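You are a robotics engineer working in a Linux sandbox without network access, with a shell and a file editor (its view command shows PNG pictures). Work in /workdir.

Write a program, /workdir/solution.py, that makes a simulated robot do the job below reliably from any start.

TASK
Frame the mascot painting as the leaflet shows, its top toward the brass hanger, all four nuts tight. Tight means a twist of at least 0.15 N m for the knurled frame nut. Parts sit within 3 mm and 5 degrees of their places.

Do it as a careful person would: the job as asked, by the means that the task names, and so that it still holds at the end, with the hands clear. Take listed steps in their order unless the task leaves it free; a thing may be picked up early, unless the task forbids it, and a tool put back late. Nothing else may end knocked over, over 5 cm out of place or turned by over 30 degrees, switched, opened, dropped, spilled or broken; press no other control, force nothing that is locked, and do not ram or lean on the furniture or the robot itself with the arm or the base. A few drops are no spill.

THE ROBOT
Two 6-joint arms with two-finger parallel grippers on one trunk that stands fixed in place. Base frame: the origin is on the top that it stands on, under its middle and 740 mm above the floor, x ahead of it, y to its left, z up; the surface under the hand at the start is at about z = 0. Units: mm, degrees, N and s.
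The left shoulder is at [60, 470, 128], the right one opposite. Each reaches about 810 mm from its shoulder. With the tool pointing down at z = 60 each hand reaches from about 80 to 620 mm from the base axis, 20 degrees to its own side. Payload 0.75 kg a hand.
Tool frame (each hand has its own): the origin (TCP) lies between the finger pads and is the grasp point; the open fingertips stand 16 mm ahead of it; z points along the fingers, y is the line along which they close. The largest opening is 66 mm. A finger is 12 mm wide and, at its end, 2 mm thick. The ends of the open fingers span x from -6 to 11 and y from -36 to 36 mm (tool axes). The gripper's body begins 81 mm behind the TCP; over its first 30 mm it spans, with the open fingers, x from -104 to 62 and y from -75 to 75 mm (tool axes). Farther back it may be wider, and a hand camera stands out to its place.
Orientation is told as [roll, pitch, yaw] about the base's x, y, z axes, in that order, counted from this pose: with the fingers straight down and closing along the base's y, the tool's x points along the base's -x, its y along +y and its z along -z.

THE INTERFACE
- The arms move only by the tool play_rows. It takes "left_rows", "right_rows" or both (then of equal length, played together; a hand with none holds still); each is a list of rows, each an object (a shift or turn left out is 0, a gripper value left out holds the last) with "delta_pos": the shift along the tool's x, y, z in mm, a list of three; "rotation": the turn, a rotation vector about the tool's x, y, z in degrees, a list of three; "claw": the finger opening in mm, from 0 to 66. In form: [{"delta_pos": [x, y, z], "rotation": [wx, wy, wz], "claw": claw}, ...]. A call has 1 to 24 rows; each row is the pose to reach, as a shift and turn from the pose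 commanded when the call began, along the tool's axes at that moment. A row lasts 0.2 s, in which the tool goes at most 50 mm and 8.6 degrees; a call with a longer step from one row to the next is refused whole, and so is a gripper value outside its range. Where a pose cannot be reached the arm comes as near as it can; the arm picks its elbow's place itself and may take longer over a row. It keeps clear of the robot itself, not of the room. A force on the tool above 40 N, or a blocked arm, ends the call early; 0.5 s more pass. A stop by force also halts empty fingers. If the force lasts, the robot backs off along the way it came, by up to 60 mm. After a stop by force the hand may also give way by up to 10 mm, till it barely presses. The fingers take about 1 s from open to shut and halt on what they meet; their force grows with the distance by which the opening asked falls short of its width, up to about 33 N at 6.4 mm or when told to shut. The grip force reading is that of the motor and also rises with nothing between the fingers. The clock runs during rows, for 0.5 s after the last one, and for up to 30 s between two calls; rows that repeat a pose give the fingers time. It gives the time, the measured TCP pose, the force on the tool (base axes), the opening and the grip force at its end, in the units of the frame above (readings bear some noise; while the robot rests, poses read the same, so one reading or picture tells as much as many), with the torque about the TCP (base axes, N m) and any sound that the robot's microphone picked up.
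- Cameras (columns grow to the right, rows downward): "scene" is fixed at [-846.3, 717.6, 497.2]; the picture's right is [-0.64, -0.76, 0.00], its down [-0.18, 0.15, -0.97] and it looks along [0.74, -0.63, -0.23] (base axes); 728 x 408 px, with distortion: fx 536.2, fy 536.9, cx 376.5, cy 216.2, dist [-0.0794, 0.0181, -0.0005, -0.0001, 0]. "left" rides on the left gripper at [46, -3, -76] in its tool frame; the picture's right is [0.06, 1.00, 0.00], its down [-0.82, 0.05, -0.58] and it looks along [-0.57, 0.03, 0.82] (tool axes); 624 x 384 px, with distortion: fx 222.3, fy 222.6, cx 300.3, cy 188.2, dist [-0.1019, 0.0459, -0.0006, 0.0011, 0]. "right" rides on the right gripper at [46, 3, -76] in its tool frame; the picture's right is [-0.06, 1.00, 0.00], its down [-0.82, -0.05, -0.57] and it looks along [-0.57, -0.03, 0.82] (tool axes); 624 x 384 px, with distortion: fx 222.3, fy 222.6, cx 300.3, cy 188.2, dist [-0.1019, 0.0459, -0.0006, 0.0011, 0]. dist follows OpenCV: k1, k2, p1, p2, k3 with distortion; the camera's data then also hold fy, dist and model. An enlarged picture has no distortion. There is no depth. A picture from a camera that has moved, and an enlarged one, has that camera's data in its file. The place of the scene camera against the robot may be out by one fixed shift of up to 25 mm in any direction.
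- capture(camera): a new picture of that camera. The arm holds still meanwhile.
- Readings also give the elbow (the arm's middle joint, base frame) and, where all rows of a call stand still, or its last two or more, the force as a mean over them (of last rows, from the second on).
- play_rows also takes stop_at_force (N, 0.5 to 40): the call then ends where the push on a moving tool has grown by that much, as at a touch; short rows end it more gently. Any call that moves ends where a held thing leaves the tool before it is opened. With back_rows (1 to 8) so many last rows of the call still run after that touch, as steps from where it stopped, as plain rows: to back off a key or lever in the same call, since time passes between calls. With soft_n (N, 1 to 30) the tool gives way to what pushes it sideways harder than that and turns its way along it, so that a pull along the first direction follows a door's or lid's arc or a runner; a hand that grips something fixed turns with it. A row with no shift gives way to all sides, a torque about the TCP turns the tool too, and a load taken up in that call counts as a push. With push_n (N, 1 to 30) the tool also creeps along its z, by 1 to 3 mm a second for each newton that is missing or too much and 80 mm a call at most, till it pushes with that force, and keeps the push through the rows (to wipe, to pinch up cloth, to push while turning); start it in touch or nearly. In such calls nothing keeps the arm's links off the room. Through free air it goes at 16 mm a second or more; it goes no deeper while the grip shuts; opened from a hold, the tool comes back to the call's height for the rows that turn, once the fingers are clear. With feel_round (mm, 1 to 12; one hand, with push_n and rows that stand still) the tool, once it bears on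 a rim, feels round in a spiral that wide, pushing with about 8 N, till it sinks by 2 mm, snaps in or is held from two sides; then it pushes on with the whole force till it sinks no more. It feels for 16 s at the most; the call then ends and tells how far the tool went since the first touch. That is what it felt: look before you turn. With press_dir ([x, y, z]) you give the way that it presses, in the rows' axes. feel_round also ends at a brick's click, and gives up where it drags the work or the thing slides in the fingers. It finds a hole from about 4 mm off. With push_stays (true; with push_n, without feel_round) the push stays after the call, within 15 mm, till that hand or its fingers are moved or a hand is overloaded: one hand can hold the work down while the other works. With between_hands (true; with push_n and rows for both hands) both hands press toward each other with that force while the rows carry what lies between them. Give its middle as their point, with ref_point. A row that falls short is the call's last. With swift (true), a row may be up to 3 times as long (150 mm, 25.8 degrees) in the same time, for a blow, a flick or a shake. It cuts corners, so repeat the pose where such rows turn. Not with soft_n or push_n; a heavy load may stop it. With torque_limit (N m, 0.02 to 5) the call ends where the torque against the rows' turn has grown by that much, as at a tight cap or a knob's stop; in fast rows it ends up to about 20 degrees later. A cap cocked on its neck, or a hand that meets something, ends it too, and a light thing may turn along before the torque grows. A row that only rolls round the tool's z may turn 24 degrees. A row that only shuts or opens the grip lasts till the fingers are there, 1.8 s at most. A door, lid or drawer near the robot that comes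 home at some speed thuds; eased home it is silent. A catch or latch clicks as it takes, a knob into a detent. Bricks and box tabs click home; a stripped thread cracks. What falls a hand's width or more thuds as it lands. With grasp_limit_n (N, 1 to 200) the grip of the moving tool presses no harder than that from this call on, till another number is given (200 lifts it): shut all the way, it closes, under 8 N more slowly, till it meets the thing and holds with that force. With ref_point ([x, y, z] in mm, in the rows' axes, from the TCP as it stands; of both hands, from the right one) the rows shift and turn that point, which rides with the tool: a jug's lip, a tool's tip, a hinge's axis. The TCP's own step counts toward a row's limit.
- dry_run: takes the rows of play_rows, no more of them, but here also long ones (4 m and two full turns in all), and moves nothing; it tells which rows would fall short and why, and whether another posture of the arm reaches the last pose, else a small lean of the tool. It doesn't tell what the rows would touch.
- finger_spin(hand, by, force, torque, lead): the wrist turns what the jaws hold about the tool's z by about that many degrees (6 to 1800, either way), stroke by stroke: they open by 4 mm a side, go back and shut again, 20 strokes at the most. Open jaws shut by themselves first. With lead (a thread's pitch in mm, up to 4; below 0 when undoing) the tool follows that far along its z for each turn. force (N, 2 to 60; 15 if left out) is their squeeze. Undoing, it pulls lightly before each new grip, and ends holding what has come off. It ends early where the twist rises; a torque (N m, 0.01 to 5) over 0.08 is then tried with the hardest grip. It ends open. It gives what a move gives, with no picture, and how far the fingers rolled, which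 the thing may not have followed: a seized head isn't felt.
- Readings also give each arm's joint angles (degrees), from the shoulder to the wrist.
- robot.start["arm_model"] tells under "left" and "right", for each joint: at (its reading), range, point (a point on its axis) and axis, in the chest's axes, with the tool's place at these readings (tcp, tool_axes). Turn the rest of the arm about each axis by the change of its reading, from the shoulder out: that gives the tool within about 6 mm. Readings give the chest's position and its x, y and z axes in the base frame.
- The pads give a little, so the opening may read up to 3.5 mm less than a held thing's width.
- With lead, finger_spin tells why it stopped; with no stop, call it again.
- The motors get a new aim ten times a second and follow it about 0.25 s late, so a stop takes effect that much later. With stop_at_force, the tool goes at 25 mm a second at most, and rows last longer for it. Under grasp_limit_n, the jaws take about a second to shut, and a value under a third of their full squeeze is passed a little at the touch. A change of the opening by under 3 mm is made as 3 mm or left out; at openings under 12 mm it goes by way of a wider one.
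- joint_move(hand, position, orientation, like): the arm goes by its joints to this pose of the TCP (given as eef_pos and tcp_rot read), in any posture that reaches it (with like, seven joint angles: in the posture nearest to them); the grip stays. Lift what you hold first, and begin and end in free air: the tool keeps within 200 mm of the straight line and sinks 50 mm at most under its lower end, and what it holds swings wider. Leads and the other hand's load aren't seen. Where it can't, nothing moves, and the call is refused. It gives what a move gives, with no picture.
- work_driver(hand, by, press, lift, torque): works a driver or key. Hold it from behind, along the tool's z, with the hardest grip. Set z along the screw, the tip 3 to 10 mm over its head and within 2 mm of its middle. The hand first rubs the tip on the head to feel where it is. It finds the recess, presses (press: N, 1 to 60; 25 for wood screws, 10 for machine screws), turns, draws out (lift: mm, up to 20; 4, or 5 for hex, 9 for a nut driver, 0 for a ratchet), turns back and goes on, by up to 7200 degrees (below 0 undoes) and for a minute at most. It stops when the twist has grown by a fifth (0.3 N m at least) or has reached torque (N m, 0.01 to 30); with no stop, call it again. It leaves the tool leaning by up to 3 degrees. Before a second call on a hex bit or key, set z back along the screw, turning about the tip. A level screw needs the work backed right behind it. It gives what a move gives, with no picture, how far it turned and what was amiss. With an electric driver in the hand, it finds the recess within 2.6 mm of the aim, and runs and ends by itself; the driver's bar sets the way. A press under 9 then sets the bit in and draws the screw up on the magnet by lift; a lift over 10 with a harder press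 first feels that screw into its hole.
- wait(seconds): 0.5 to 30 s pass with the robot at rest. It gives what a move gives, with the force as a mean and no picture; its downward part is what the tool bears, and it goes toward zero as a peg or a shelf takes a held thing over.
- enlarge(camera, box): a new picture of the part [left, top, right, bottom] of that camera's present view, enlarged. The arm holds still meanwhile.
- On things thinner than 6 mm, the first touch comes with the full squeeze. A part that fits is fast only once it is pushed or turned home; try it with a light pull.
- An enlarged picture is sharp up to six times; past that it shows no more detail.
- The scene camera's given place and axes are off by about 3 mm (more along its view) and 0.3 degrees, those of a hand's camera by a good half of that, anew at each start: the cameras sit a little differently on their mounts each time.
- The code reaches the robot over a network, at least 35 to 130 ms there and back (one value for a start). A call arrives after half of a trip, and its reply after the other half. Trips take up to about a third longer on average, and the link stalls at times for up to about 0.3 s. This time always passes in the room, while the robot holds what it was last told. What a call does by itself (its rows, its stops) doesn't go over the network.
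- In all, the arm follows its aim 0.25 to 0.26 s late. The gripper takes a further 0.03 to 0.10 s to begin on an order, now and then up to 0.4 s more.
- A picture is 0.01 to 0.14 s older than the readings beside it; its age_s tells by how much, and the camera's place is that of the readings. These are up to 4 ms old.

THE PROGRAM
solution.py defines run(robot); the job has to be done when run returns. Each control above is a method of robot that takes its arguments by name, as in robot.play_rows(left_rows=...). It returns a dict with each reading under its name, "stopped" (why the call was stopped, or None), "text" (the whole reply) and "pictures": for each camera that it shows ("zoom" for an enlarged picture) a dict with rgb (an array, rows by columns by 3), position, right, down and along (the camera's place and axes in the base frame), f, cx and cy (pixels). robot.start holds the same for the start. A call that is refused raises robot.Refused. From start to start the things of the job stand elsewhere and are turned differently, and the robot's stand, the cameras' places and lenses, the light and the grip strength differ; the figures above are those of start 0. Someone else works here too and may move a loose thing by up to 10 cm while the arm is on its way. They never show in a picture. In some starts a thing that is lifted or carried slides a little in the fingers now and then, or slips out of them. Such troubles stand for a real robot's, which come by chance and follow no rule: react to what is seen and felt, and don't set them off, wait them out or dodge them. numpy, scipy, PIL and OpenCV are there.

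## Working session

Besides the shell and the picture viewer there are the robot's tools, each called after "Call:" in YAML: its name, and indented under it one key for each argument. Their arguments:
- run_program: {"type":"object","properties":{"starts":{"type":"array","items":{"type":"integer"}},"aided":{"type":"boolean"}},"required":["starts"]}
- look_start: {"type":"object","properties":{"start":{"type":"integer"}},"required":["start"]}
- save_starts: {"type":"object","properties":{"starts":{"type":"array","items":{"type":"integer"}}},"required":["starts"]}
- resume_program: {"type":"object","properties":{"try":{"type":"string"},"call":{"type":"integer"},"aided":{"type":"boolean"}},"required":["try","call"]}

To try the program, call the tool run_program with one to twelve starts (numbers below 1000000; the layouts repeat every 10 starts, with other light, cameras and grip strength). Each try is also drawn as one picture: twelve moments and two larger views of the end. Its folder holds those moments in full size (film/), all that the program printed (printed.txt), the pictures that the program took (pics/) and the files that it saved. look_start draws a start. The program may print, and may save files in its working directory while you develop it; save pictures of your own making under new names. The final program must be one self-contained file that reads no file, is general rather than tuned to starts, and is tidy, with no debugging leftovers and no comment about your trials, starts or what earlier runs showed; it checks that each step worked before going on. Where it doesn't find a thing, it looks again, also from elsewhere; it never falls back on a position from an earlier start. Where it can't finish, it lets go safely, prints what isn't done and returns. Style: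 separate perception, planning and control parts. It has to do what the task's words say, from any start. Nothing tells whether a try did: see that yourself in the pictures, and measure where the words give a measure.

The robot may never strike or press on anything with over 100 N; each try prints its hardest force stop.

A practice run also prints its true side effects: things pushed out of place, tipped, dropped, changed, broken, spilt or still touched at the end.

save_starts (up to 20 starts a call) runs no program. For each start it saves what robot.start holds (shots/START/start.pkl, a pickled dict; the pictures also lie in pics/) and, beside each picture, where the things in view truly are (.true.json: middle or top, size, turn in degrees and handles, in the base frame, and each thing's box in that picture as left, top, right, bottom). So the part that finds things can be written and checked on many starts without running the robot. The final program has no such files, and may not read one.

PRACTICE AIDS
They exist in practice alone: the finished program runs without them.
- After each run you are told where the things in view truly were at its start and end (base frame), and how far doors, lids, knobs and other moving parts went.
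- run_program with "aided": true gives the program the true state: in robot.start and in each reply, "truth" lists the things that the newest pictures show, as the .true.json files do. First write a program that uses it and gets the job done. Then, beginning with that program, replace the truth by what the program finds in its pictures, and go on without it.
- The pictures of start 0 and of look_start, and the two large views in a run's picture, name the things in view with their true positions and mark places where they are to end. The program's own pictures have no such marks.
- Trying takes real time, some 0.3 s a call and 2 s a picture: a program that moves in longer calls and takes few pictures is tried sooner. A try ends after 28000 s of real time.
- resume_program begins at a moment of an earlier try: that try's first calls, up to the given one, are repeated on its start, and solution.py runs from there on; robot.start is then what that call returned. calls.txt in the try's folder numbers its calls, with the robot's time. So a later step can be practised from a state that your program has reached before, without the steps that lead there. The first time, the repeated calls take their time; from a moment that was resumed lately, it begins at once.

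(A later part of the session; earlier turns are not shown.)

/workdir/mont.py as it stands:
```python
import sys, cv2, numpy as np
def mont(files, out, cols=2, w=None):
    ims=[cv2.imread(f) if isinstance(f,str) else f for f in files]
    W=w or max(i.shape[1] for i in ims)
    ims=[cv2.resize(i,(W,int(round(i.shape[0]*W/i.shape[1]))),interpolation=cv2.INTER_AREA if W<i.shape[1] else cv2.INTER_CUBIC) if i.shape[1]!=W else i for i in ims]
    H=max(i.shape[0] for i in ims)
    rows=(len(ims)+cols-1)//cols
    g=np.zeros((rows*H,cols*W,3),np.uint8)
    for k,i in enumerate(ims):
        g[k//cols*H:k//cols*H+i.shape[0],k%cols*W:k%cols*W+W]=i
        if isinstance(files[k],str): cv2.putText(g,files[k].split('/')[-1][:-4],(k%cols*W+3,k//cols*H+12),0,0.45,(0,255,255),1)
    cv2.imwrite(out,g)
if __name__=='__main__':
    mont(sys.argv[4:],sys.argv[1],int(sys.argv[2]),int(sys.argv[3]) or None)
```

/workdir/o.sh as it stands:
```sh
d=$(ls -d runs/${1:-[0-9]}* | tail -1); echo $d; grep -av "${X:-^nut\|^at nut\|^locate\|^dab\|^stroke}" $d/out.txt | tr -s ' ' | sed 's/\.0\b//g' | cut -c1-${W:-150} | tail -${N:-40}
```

```bash
cd /workdir && cat src/e_find.py
```

```text
# ======================================================================================
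# Perception: the things of the job
# ======================================================================================

def panel_outline(eye):
    return [(outline(rectangle_edges(HALF), PANEL.thickness, eye), "panel")]


def stud_edges(eye, lowest):
    """The studs above a height, in the panel's frame."""
    edges = 0
    for hole in HOLES:
        rim = circle_edges(hole + (STUD_TOP - 1 - PANEL_MIDDLE) * UP, STUD_RADIUS, 12)
        edges += rim.only(~rim.facing(eye))
        edges += flank_edges(hole + (lowest + 1 - PANEL_MIDDLE) * UP, STUD_TOP - lowest - 2, STUD_RADIUS, eye)
    return edges


def bare_panel(eye):
    return [(near_rim(rectangle_edges(HALF), PANEL.thickness, eye) + stud_edges(eye, PANEL_TOP), None)]


def aim_at_panel(view, panel):
    """The panel's pose swung about the camera to where the picture shows it; for a camera whose
    direction is some degrees off."""
    rim = panel_outline(carry(inverse(panel), view.eye))[0][0]
    inner = view.project(carry(panel, np.vstack([rim.middle - 7 * rim.out, rectangle_edges(HALF / 2).middle])))
    outer = view.project(carry(panel, rim.middle + 7 * rim.out))
    pixels = np.vstack([inner, outer])
    signs = np.r_[np.ones(len(inner)), -np.ones(len(outer))]
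    votes = (2 * view.mask("panel") - 1) * view.clear
    rays = np.c_[(pixels - view.centre) / view.focal, np.ones(len(pixels))]
    swings = np.stack(np.meshgrid(np.arange(-9, 9.1, 0.75), np.arange(-9, 9.1, 0.75), [-6, -3, 0, 3, 6]), -1).reshape(-1, 3)
    rays = np.einsum("kij,nj->kni", Rotation.from_rotvec(swings, degrees=True).as_matrix(), rays)
    scores = read_pixels(votes, rays[..., :2] / np.maximum(rays[..., 2:], 0.05) * view.focal + view.centre) @ signs
    return view.camera @ pose(rotation=turn(swings[scores.argmax()])) @ inverse(view.camera) @ panel


def sight_bare_panel(view, panel):
    """Fits the bare panel in a view whose camera pose may be known only roughly."""
    loose, aimed = [25, 25, 25, 6, 6, 6], aim_at_panel(view, panel)
    guesses = [panel, aimed] + [fit_edges([view], model, aimed, spread, reaches).frame for model, spread, reaches in (
        (panel_outline, loose, (20, 14, 10, 6)), (panel_outline, [3, 3, 3, 0.3, 0.3, 0.5], (10, 8, 6)), (bare_panel, loose, (12, 9, 7)))]
    fits = [fit_edges([view], bare_panel, guess, loose, (5, 4, 3, 2, 1.5, 1.5)) for guess in guesses]
    return max(fits, key=lambda fit: fit.matched)


def calibrate(sightings, panel):
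    """Finds the errors of the arms and the panel's pose that make all sightings of the panel agree.

    A sighting is (arm model, joints, the panel in the camera's frame, information matrix).
    Sets the errors in the models; gives the panel's pose and each sighting's disagreement."""
    models = list(dict.fromkeys(sighting[0] for sighting in sightings))
    count = len(ERROR_SPREAD)
    prepared = []
    for model, joints, seen, information in sightings:
        # Play in the joints, as it shows at the panel, is added to each sighting's own uncertainty.
        base = inverse(model.read_pose(joints) @ model.read_mount)
        play = np.stack([step_between(seen, base @ model.read_pose(joints + wobble) @ model.read_mount @ seen)
                         for wobble in np.diag(JOINT_PLAY)], 1)
        spread = 2 * np.linalg.inv(information + 1e-4 * np.eye(6)) + play @ play.T + np.diag([0.1] * 3 + [0.003] * 3)
        prepared.append((models.index(model), joints, model.weight_torques(joints), seen,
                         np.linalg.cholesky(np.linalg.inv(spread)).T))

    def panel_at(values):
        return flat_pose([values[0], values[1], PANEL_MIDDLE], values[2])

    def disagreements(values):
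        rows = []
        for index, joints, torques, seen, weight in prepared:
            model, errors = models[index], values[3 + index * count:3 + (index + 1) * count]
            rows.append(weight @ step_between(panel_at(values), model.true_pose(joints, errors, torques) @ model.mount(errors) @ seen))
        return np.array(rows)

    values = np.concatenate([[panel[0, 3], panel[1, 3], yaw_of(panel)]] + [model.errors for model in models])
    trust = np.ones((len(prepared), 1))
    for _ in range(3):
        values = least_squares(lambda v: np.r_[(trust * disagreements(v)).ravel(),
                                               (v[3:].reshape(-1, count) - ERROR_MEAN).ravel() / np.tile(ERROR_SPREAD, len(models))],
                               values, method="lm", xtol=1e-4, ftol=1e-3).x
        sizes = np.linalg.norm(disagreements(values), axis=1)
        trust = 1 / np.sqrt(1 + (sizes[:, None] / 5) ** 4)
    for index, model in enumerate(models):
        model.errors = values[3 + index * count:3 + (index + 1) * count]
    return panel_at(values), sizes


class Calibration:
    """Gathers views of the bare panel, and keeps the arms' models and the panel's pose in line with them."""

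    def __init__(self, panel):
        self.panel, self.models, self.sightings, self.misfits = panel, {}, {}, {}

    def use(self, model, view):
        self.models[view] = model
        view.camera = model.true_pose(view.joints) @ model.mount()
        fit = sight_bare_panel(view, self.panel)
        if fit.quality > 0.62:
            self.sightings[view] = model, view.joints, inverse(view.camera) @ fit.frame, fit.information
            self.panel, misfits = calibrate(list(self.sightings.values()), self.panel)
            self.misfits = dict(zip(self.sightings, misfits))
        trace("sight", fit.quality, np.round(list(self.misfits.values()), 1), self.panel[:2, 3], yaw_of(self.panel))

    def doubtful(self, limit):
        return [view for view in self.models if self.misfits.get(view, np.inf) > limit]

    def review(self):
        """Fits the views that disagree once more, now that the others tell better where to begin."""
        for _ in range(2):
            for view in self.doubtful(3):
                self.use(self.models[view], view)


def without_panel(view, panel, riser, top):
    """The view with the panel left out, along with its riser, its hanger and what is on it."""
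    view.hide(np.vstack([carry(panel, box(HALF + 2, -6, top - PANEL_MIDDLE + 1)), carry(riser, box(RISER_HALF, -PANEL_MIDDLE, -6))]))
    view.hide(carry(panel, box((20, 20), -4, 4) + (HALF[0] + 14) * X_AXIS))
    for hole in HOLES:
        view.hide(carry(panel, hole + box((6, 6), 0, STUD_TOP - PANEL_MIDDLE + 2)))
    return view


def without_layer(view, layer, margin=25):
    """The view with a layer that is held in front of the camera, if there is one, left out."""
    if layer is not None:
        view.hide(carry(layer, box(HALF + margin, -6, 6)))
    return view


def search_stand(views, opaque, centre, reach, yaws):
    """Rough pose of the stand, with pale sheets in the given slots."""
    samples = [(lattice(np.linspace(-62, 62, 5), np.linspace(-62, 62, 7), 14), {"wood": 1, "table": -1}),
               (rectangle_edges((84, 84), 24).middle + 14 * UP, {"wood": -1, "table": 0.5, "pale": 0.5})]
    border = rectangle_edges(HALF - 6, 24).middle
    for slot in opaque:
        samples.append((carry(in_slot(slot), border[border[:, 0] > -40]), {"pale": 1, "table": -1}))
    return search_standing(views, samples, centre, reach, yaws)


def standing_sheet(part, eye):
    """The top edge and the upper part of both ends of a sheet, in its own frame."""
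    rim = rectangle_edges(HALF, 10)
    top, ends = rim.only(rim.out[:, 0] > 0.5), rim.only((np.abs(rim.out[:, 1]) > 0.5) & (rim.middle[:, 0] > -50))
    edges = top.moved(part.thickness / 2 * UP) + top.moved(-part.thickness / 2 * UP)
    for sign in (-1, 1):
        corner = np.array([HALF[0], sign * HALF[1], 0])
        edges += line_edges(corner - 0.8 * UP, corner + 0.8 * UP, sign * Y_AXIS, 0.8)
    return edges + outline(ends, part.thickness, eye) if abs(eye[2]) > 15 else edges


def fit_stand(view, guess, sheets):
    """Fits the stand's rails and the pale sheets in it; `sheets` tells the slot of each sheet."""
    opaque = {part: slot for part, slot in sheets.items() if part.colour}
    rail = rectangle_edges((STAND_HALF, (RAIL_TO - RAIL_FROM) / 2), 12)
    rails = sum(rail.moved([0, slot + side * (RAIL_FROM + RAIL_TO) / 2, STAND_TOP]) for slot in SLOTS for side in (-1, 1))
    base = rectangle_edges((STAND_HALF, STAND_HALF), 7)
    base = base.only(np.abs(base.middle[:, 1:2] - SLOTS).min(1) > RAIL_TO + 4)

    def unhidden(edges, eye):
        for slot in opaque.values():
            level = edges.middle + (eye - edges.middle) * (STAND_FLOOR + 2 * HALF[0] - STAND_TOP) / (eye[2] - STAND_TOP)
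            edges = edges.only((level[:, 1] - slot) * np.sign(edges.middle[:, 1] - slot) > 5)
        return edges

    def sheet_edges(eye):
        return [(standing_sheet(part, carry(inverse(in_slot(slot)), eye)).carried(in_slot(slot + 2)), None)
                for part, slot in opaque.items()]

    def rough(eye):
        ends = rails.only(np.abs(rails.out[:, 0]) > 0.5)
        return [(unhidden(ends + outline(base, STAND_FLOOR, eye).moved(STAND_FLOOR / 2 * UP), eye), None)] + sheet_edges(eye)

    def fine(eye):
        return rough(eye) + [(unhidden(rails.only(np.abs(rails.out[:, 1]) > 0.5), eye), None)]

    spread = [20, 20, 0.5, 0.1, 0.1, 8]
    begin = fit_edges([view], rough, guess, spread, (12, 8, 5, 4)).frame
    return fit_edges([view], fine, guess, spread, (3, 2.5, 2), begin)


def fit_standing_sheet(view, part, guess):
    return fit_edges([view], lambda eye: [(standing_sheet(part, eye), None)], guess, [0.7, 5, 3, 1, 0.3, 0.1], (6, 4, 2, 1.5))


def plate_model(part, holes=True):
    """Edge model of a layer that is seen from its face."""
    def model(eye):
        contour = rectangle_edges(HALF, 10)
        if part.window:
            contour += rectangle_edges(part.window, 10).flipped()
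        if holes:
            contour += sum(circle_edges(hole, HOLE_RADIUS, 10) for hole in HOLES).flipped()
        edges = outline(contour, part.thickness, eye) if part.thickness < 4 else near_rim(contour, part.thickness, eye)
        if part.picture:
            edges += near_rim(rectangle_edges(part.picture, 10), part.thickness, eye)
        return [(edges, None)]
    return model


def stack_model(top):
    """Edge model of the studs and of the uppermost opaque part on them, in the panel's frame."""
    level = face_height(top)
    height = (level - top.thickness / 2 - PANEL_MIDDLE) * UP

    def model(eye):
        rims = sum(rectangle_edges(half) for half in (HALF, top.window, top.picture) if half is not None)
        return [(near_rim(rims, top.thickness, eye - height).moved(height) + stud_edges(eye, level), None)]
    return model


def fit_stack(view, guess, top, reach=12, swing=6):
    """Fits the panel by what lies uppermost on it."""
    level = face_height(top)
    face = pose((level - PANEL_MIDDLE) * UP)
    halves = [half for half in (HALF, top.window, top.picture) if half is not None]
    begin = search_rectangles(view, guess @ face, halves, reach, swing)[1] @ inverse(face)
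    return fit_edges([view], stack_model(top), begin, [3, 3, 2, 0.5, 0.5, 1], (3, 2, 1.5, 1))


def find_stack(view, near, top):
    """Rough pose of the panel, by the colour of what lies uppermost on it, with a score up to 1."""
    middle = face_height(top) - top.thickness / 2
    score, guess = search_flat([view], top.colour, middle, HALF, top.window or top.picture,
                               near[:2, 3] - 280, near[:2, 3] + 280, yaw_of(near) + np.arange(-40, 41, 4))

    def model(eye):
        return [(outline(rectangle_edges(HALF), top.thickness, eye), top.colour)]

    return score, levelled(fit_edges([view], model, guess, [5, 5, 0.01, 0.01, 0.01, 3], (8, 5, 3)).frame, PANEL_MIDDLE)


def fit_studs(views, guess, level):
    """Fits the panel by its studs alone, since the layers have a millimetre of play on them."""
    return fit_edges(views, lambda eye: [(stud_edges(eye, level), None)], guess, [0.7, 0.7, 0.1, 0.02, 0.02, 0.3], (1.8, 1.2, 0.8))


def fit_corner(view, guess, top):
    """Fits the corner of the frame around a stud. Poses are those of the stud's top."""
    hole = top * [1, 1, 0]
    rims = (rectangle_edges(HALF, 3) + rectangle_edges(FRAME.window, 3)).moved(-hole)
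    edges = rims.only(np.linalg.norm(rims.middle, axis=1) < 50) + circle_edges(np.zeros(3), HOLE_RADIUS, 16)
    edges = edges.moved((STACK_TOP - STUD_TOP) * UP)
    return fit_nearby(view, lambda eye: [(edges, None)], guess, [2, 2, 1, 0.2, 0.2, 0.7], 4, 2, (1.6, 1.2, 0.8, 0.5, 0.4))


def fit_stud(view, corner, top):
    """Fits the top of a stud within the frame's hole, in which it has a millimetre of play."""
    def stud(eye):
        return [(stud_edges(eye + top, STACK_TOP).moved(-top) + circle_edges(np.zeros(3), STUD_RADIUS - 1, 10), None)]

    return fit_nearby(view, stud, corner, [0.7, 0.7, 0.02, 0.02, 0.02, 0.02], 1, 1, (1, 0.6, 0.4))


def is_bare(view, stud):
    """Whether a fitted stud is in plain sight, with no brass of a nut round it."""
    return stud.quality > 0.65 and view.share("brass", carry(stud.frame, circle(8, 16) + (STACK_TOP - STUD_TOP) * UP)) < 0.3


def fit_layer(view, part, guess, reach, swing):
    """Fits a layer that is seen from its face and held on its right. It may have slid in its own plane,
    and may hang or be propped up on its left."""
    if part is PANE:
        view.hide_bold_edges()
    face, hinge = pose(part.thickness / 2 * UP), carry(guess, [0, HOLES[0, 1], 0])
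    halves = [half for half in (HALF, part.window, part.picture) if half is not None]
    begins = []
    for tilt in (0, -2, 2, -4, 4, -6, -8):
        score, found = search_rectangles(view, swung(guess, hinge, tilt * guess[:3, 0]) @ face, halves, reach, swing)
        begins.append((score - abs(tilt) / 200, found @ inverse(face)))
    begin = max(begins, key=lambda option: option[0])[1]
    spread, faint = [2, 2, 2, 1.5, 1, 1], 2.5 if part.colour else 0.8
    rough = fit_edges([view], plate_model(part, holes=False), begin, spread, (3, 2, 1.5), faint=faint)
    return fit_edges([view], plate_model(part), begin, spread, (1.2, 0.8), rough.frame, faint)


def border_hues(view, sheet):
    """How red a pale sheet looks along each of its edges. The pane tints it green."""
    rim = rectangle_edges(HALF - 4.5)
    red = read_pixels(view.hues()[0], view.project(carry(sheet, rim.middle)))
    return np.array([np.median(red[rim.out @ side > 0.5]) for side in (X_AXIS, Y_AXIS, -X_AXIS, -Y_AXIS)])


def frame_outline(eye):
    return [(outline(rectangle_edges(HALF) + rectangle_edges(FRAME.window).flipped(), FRAME.thickness, eye), "red")]


def fit_frame(views, guess):
    return fit_edges(views, frame_outline, guess, [10, 10, 1.5, 0.3, 0.3, 5], (10, 6, 4, 3))


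def find_frame(views):
    """The red frame where it lies on the table, or None."""
    score, guess = search_flat(views, "red", FRAME.thickness / 2, HALF, FRAME.window)
    return levelled(fit_frame(views, guess).frame, guess[2, 3]) if score > 0.4 else None


class FreeTable:
    """The table on the right as far as the leaflet and the table's edge, beyond which all is pale."""
    LOW, HIGH, CELL = np.array([-200, -700]), np.array([640, 60]), 4.0

    def __init__(self, views):
        pale = (top_map(views, "pale", 0, self.LOW, self.HIGH, self.CELL) > 0).astype(np.uint8)
        _, blobs, stats, _ = cv2.connectedComponentsWithStats(cv2.morphologyEx(pale, cv2.MORPH_OPEN, np.ones((2, 2), np.uint8)))
        pale = cv2.morphologyEx(((blobs > 0) & (stats[blobs, cv2.CC_STAT_AREA] > 300)).astype(np.uint8),
                                cv2.MORPH_CLOSE, np.ones((17, 17), np.uint8))
        self.distance = self.CELL * (cv2.distanceTransform(1 - pale, cv2.DIST_L2, 3) - cv2.distanceTransform(pale, cv2.DIST_L2, 3))

    def gaps(self, points):
        """How far points are from its border, which is taken to lean back like the leaflet."""
        cells = np.clip((points[..., :2] - self.LOW) // self.CELL, 0, np.subtract(self.distance.shape, 1)).astype(int)
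        flat = self.distance[cells[..., 0], cells[..., 1]] - 5
        return np.maximum(flat, 0.8 * flat + 0.6 * points[..., 2])


def find_nuts(views, height=0.0, low=(-140, -560), high=(480, 60)):
    """Places of nuts that stand on a level, the likeliest first."""
    cell, radius = 2.0, 12
    brass, glare, pale, table = (np.maximum(top_map(views, name, height + 9, low, high, cell), 0)
                                 for name in ("brass", "glare", "pale", "table"))
    distance = cell * np.hypot(*np.mgrid[-radius:radius + 1, -radius:radius + 1])

    def mean(image, where):
        return cv2.filter2D(image, -1, (where / where.sum()).astype(np.float32))

    disc, ring = distance < 11, (distance > 17) & (distance < 24)
    shiny = np.maximum(brass, glare)
    score = (mean(shiny, disc) - mean(np.maximum(shiny, pale), ring)) * np.minimum(mean(table, ring) / 0.3, 1)
    found = []
    while score.max() > 0.25:
        row, column = np.unravel_index(score.argmax(), score.shape)
        found.append(np.array([low[0] + row * cell, low[1] + column * cell, height + NUT_HEIGHT / 2]))
        cv2.circle(score, (int(column), int(row)), 10, -1, -1)
    return found


def nut_model(eye):
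    knurl = outline(circle_edges(np.zeros(3), NUT_RADIUS, 24), 8.8, eye).moved(1.1 * UP)
    end = np.sign(eye[2]) * NUT_HEIGHT / 2 * UP
    return [(knurl + circle_edges(end, NUT_FACE if eye[2] > 0 else NUT_FOOT, 24) + circle_edges(end, NUT_BORE, 12), None)]


def search_nut(view, nut, reach):
    """Slides a nut over its ground onto the brass in the view. Gives a score of about 1 at best, and its pose."""
    cell, radius, place = 0.5, 26, nut[:3, 3]
    brass = np.maximum(top_map([view], "brass", place[2], place - reach - radius, place + reach + radius + cell, cell), 0)
    side = np.sign((view.eye - place) @ nut[:3, 2])
    end = (NUT_FACE if side > 0 else NUT_FOOT, side * NUT_HEIGHT / 2)
    template = np.zeros((int(2 * radius / cell),) * 2, np.float32)
    # An end that doesn't face up mirrors the ground, so it need not look like brass.
    for rings, worth in (([(NUT_RADIUS, -2.8), (NUT_RADIUS, 5.5)], 1.5), ([(NUT_FOOT, -NUT_HEIGHT / 2), (NUT_FOOT, 0)], 1.5),
                         ([end], 1.5 if side * nut[2, 2] > 0.5 else 1)):
        shadow = view.on_level(view.project(carry(nut, np.vstack([circle(r, 24) + z * UP for r, z in rings]))), place[2])
        cv2.fillConvexPoly(template, cv2.convexHull(np.round((shadow - place + radius)[:, 1::-1] / cell).astype(np.int32)), worth)
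    _, score, _, (column, row) = cv2.minMaxLoc(cv2.matchTemplate(brass, template, cv2.TM_CCORR))
    score = (score - 0.5 * np.sum(template > 1)) * cell ** 2 * unit(view.eye - place)[2] / (np.pi * NUT_RADIUS ** 2)
    return score, shifted(nut, [row * cell - reach, column * cell - reach, 0])


def fit_nut(view, guess, reach, rise, lean):
    """Fits a nut that is up to `reach` beside its guessed pose, and about `rise` above or below it."""
    rough = fit_nearby(view, nut_model, guess, [4, 4, rise / 4, 0.05, 0.05, 0.01], reach, 5, (4, 3, 2, 1))
    return fit_edges([view], nut_model, rough.frame, [2, 2, rise, lean, lean, 0.01], (0.8, 0.5, 0.4))


def is_nut(view, fit):
    """Whether a fit is a true one. From low down, fewer of a nut's edges stand out."""
    from_above = angle_between(view.eye - fit.frame[:3, 3], UP) < 55
    return fit.quality > (0.55 if from_above else 0.45) and fit.in_sight > 30


def find_resting_nut(view, place, reach):
    """The pose of a nut near a place on the ground: standing, or on its head, its rim or its collar's edge. Else None."""
    nuts = [pose(place, turn(yaw * UP) @ turn(tilt * Y_AXIS)) for tilt, yaw in [(0, 0), (180, 0), *product((47, 90), range(0, 360, 6))]]
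    nuts = [shifted(nut, resting_height(nut) * UP) for nut in nuts]
    level = max((fit_nut(view, nut, reach, 0.1, 0.1) for nut in nuts[:2]), key=lambda fit: fit.quality)
    score, fallen = max((search_nut(view, nut, reach) for nut in nuts[2:]), key=lambda found: found[0])
    trace("resting", level.quality, level.frame[2, 2], search_nut(view, level.frame, 0)[0], score, fallen[:3, 3], fallen[:3, 2])
    if is_nut(view, level) and (level.quality > 0.7 or search_nut(view, level.frame, 0)[0] > score - 0.15):
        return level.frame
    return fallen if score > 0.35 else None


def find_nut_again(view, guess, reach, rise):
    """The middle of a nut whose pose is roughly known, or None."""
    if abs(guess[2, 2]) < 0.9:
        score, nut = search_nut(view, guess, reach)
        return nut[:3, 3] if score > 0.35 else None
    fits = (fit_nut(view, shifted(guess, height * UP), reach, rise, 0.3) for height in (0, -2 * rise, 2 * rise))
    return next((fit.frame[:3, 3] for fit in fits if is_nut(view, fit)), None)


def nuts_on_stack(view, panel):
    """The corners whose studs carry a nut, and the spots on the pane or the frame where a loose one may lie."""
    def stands_at(place, reach):
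        fit = fit_nut(view, pose(place), reach, 0.1, 0.1)
        return is_nut(view, fit) and view.share("red", carry(fit.frame, circle(7, 16) + NUT_HEIGHT / 2 * UP)) < 0.3

    def shares(image, places, radius):
        return read_pixels(image * view.clear, view.project(places[:, None] + circle(radius, 16))).mean(1)

    studs = carry(levelled(panel, NUT_SEAT), HOLES)
    shiny = np.maximum(view.mask("brass"), view.mask("glare"))
    reaches = 5 * (shares(shiny, studs + 9 * UP, 7) > 0.6)
    mounted = [corner for corner in range(4) if any(stands_at(studs[corner] + gap * UP, reaches[corner]) for gap in (0, 4, 8))]
    for corner in mounted:
        view.hide(studs[corner] + box((13, 13), -7, 15))
    grid = lattice(np.arange(-78, 79, 3), np.arange(-99, 100, 3), STACK_TOP)
    grid[(np.abs(grid[:, :2]) < np.subtract(FRAME.window, 3)).all(1), 2] = seat_height(FRAME)
    grid, spots = carry(levelled(panel, 0), grid), []
    tops = grid + NUT_HEIGHT * UP
    brass, inner, outer = shares(view.mask("brass"), tops, 6), shares(shiny, tops, 7), shares(shiny, tops, 17)
    score = np.where(np.maximum(brass, inner) > 0.65, 1 + brass + inner - outer, 0)
    for _ in range(20):
        best = score.argmax()
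        if score[best] > 0 and (brass[best] > 0.65 or stands_at(grid[best] + NUT_HEIGHT / 2 * UP, 5)):
            spots.append(grid[best])
        score[np.linalg.norm((grid - grid[best])[:, :2], axis=1) < 12] = 0
    return mounted, [spot for spot in spots if np.linalg.norm((spot - studs)[:, :2], axis=1).min() > 10]
```

View /workdir/runs/057_start123/film.png

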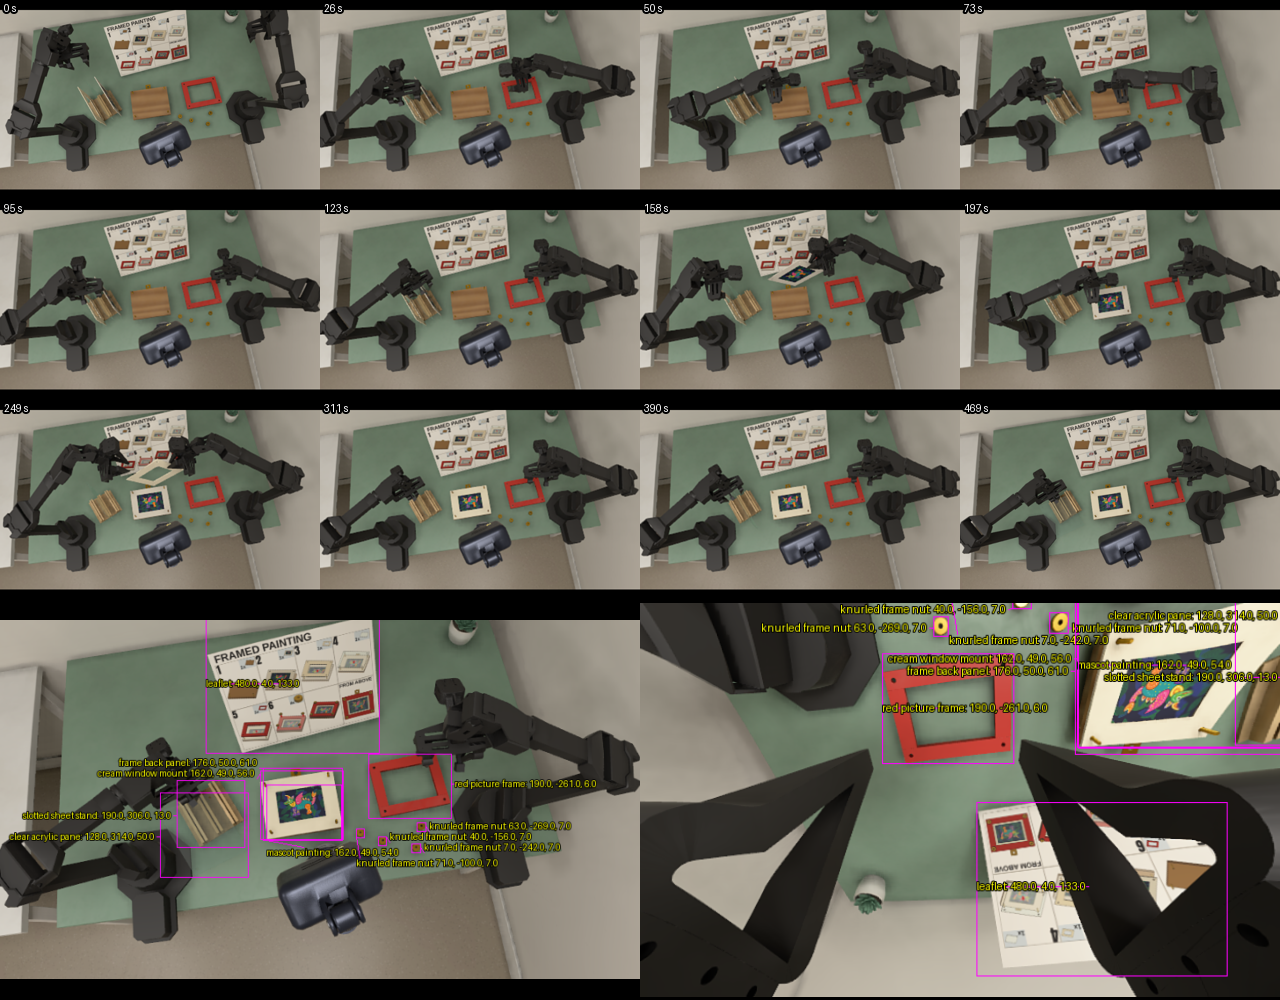

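```bash
cd /workdir && N=32 W=170 sh o.sh 057_start123; cat lib.py slips.py vw.py
```

```text
runs/057_start123
stand fit 66 0.95 [-1.09 1.54 0.39]
stand fit 67 0.89 [-0.02 -1.2 0.07]
at sheet l t451 p [186.3 301.4 153.6] dp [ 0.4 -0.2 -0. ] dq [-0.13 0.24 -0.17 0.1 0.14 -0. ] F [ 2.5 -2.1 -0.7] M [-0.02 0. -0.06] w 30
RETRY fetch_sheet the fingers missed the pane
stand 0.42 [182. 300.] 25.78
stand fit 69 0.97 [ 4.49 -1.25 -0.1 ]
stand fit 70 0.89 [-0.06 -0.86 0.11]
at sheet l t468 p [185.6 302.1 151.4] dp [-0.5 0.2 -2.4] dq [-0.02 0.42 0.16 0.1 -0.04 0.28] F [ 1. -0.5 -0.9] M [0.03 0.06 0.08] w 30
RETRY fetch_sheet the fingers missed the pane
Traceback (most recent call last):
 File "solution.py", line 2330, in run
 experiment(job)
 ~~~~~~~~~~^^^^^
 File "solution.py", line 2335, in experiment
 job.do(); print("DONE")
 ~~~~~~^^
 File "solution.py", line 1664, in do
 self.assemble()
 ~~~~~~~~~~~~~^^
 File "solution.py", line 1669, in assemble
 self.persist(self.fetch_sheet, part)
 ~~~~~~~~~~~~^^^^^^^^^^^^^^^^^^^^^^^^
 File "solution.py", line 1686, in persist
 return step(*arguments)
 File "solution.py", line 1887, in fetch_sheet
 require(arm.grip(0) > part.thickness / 3, f"the fingers missed the {part.name}")
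 ~~~~~~~^^^^^^^^^^^^^^^^^^^^^^^^^^^^^^^^^^^^^^^^^^^^^^^^^^^^^^^^^^^^^^^^^^^^^^^^^
 File "solution.py", line 31, in require
 raise Failure(complaint)
<run_path>.Failure: the fingers missed the pane

END t 468.9 calls 271 views 71 cpu 22
import glob, pickle, sys, time
for f in sorted(glob.glob('/workdir/src/[a-h]_*.py')): exec(compile(open(f).read(),f,'exec'))
from mont import mont
np.set_printoptions(suppress=True,linewidth=220,precision=2)
def draw(view,model,frame,s=2,im=None,col=(0,0,255)):
    if im is None:
        im=np.clip(view.rgb[:,:,::-1]*(0.6+0.4*view.clear[...,None]),0,255).astype(np.uint8); im=cv2.resize(im,None,fx=s,fy=s,interpolation=cv2.INTER_CUBIC)
    if model:
      for e,_ in model(carry(inverse(frame),view.eye)):
        for p in view.project(carry(frame,e.middle)):
            if np.abs(p).max()<3000: cv2.circle(im,tuple(np.round(((p+.5)*s-.5)*8).astype(int).tolist()),8,col,-1,cv2.LINE_AA,3)
    return im
def mkview(model,pic,q,hue=TABLE_HUE,opening=66):
    j=model.solve(camera_pose(pic)@inverse(model.read_mount),q)
    if j is None: j=q
    v=View(pic,model.true_pose(j)@model.mount(),hue,model.mount(),opening); v.joints=j; return v

def loadrun(name):
    d=glob.glob('/workdir/runs/'+name+'*')[0]
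    st,log,views=pickle.load(open(d+'/log.pkl','rb'))
    files=[f for f in sorted(glob.glob(d+'/pics/*.png'),key=lambda f:int(f.split('/')[-1].split('_')[0])) if '/000_' not in f and 'scene' not in f]
    files=files[len(files)-len(views):]
    class Views:
        meta=views; dir=d
        def __len__(s): return len(views)
        def file(s,i): return files[i]
        def __getitem__(s,i):
            m=views[i]; p=dict(m['meta']); p['rgb']=cv2.imread(files[i])[:,:,::-1]
            v=View(p,m['camera'],m['hue'],m['mount'],m['opening']); v.joints=m['joints']; v.tool=m['camera']@inverse(m['mount']); v.side=m['side']; return v
    assert len(files)==len(views),(len(files),len(views))
    return st,log,Views()
def dataset(s):
    st,log,truth=pickle.load(open(f'/workdir/runs/008_start{s}/log.pkl','rb')); caps=[e for e in log if e[0]=='cap']
    _,err,P,hue=pickle.load(open('/workdir/cal10.pkl','rb'))[s]
    M={k:ArmModel(st,k) for k in ('left','right')}
    for k in M: M[k].errors=err[k]
    return (lambda i: mkview(M[caps[i][1]],caps[i][4],caps[i][3],hue[caps[i][1]])),P,M
def masks(v):
    im=np.zeros(v.rgb.shape,np.uint8)+np.uint8([90,0,90])
    for n,c in (('table',(0,120,0)),('dark',(0,0,0)),('pale',(255,255,255)),('wood',(60,140,200)),('red',(0,0,255)),('brass',(0,255,255))): im[v.mask(n)>0]=c
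    return im

def rect(v,T,hx,hy,s=3,g=10):
    a,b=np.meshgrid(np.arange(-hx,hx,1/s),np.arange(-hy,hy,1/s))
    im=read_pixels(v.rgb,v.project(carry(T,np.stack([a,b,0*a],-1))))[:,:,::-1].clip(0,255).astype(np.uint8).copy()
    if g:
        for k in range(-(hx//g)*g,hx,g): cv2.line(im,(int((k+hx)*s),int(hy*s)-4),(int((k+hx)*s),int(hy*s)+4+6*(k%50==0)),(255,0,0))
        for k in range(-(hy//g)*g,hy,g): cv2.line(im,(int(hx*s)-4,int((k+hy)*s)),(int(hx*s)+4+6*(k%50==0),int((k+hy)*s)),(255,0,0))
    return im

def loadjob(d,name):
    import io
    if 'Job' not in globals(): exec(compile(open('/workdir/src/i_job.py').read(),'i_job','exec'),globals())
    class U(pickle.Unpickler):
        def persistent_load(s,i):
            if i=='robot': return None
            if i.startswith('plate:'): return [p for p in (PANEL,)+LAYERS if p.name==i[6:]][0]
            return globals()[i[6:]]
    return U(io.BytesIO(pickle.load(open(d+'/ck_%s.pkl'%name,'rb'))[1])).load()
import pickle,glob,sys,numpy as np
np.set_printoptions(suppress=True,precision=0,linewidth=200)
for d in sorted(sum([glob.glob('runs/%s_*'%a) for a in sys.argv[1:]],[])):
    try: st,log,V=pickle.load(open(d+'/log.pkl','rb'))
    except Exception: continue
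    for i,(n,kw,r) in enumerate(log):
        if isinstance(r,dict) and r.get('stopped') and 'held thing' in r['stopped']:
            side='left' if 'left_rows' in kw else 'right'
            print(d[5:],i+1,side,np.array(r[side+'_eef_pos']),[l for l in r['text'].split('\n') if 'ound' in l or 'thud' in l])
            def tr(rng):
                o={}
                for j in rng:
                    if 0<=j<len(log) and isinstance(log[j][2],dict):
                        for t in log[j][2].get('truth') or []: o.setdefault((t['name'],tuple(t['centre'])),(j+1,t['yaw'],t['tilt']))
                return o
            a=tr(range(i-60,i)); b=tr(range(i,i+22))
            for k in b:
                if not any(k[0]==q[0] and np.linalg.norm(np.subtract(k[1],q[1]))<4 for q in a): print('    ',k,b[k])
exec(open('lib.py').read())
st,log,V=loadrun(sys.argv[1]); mont([V.file(int(i)) for i in sys.argv[4:]],'t.png',int(sys.argv[2]),int(sys.argv[3]))
```

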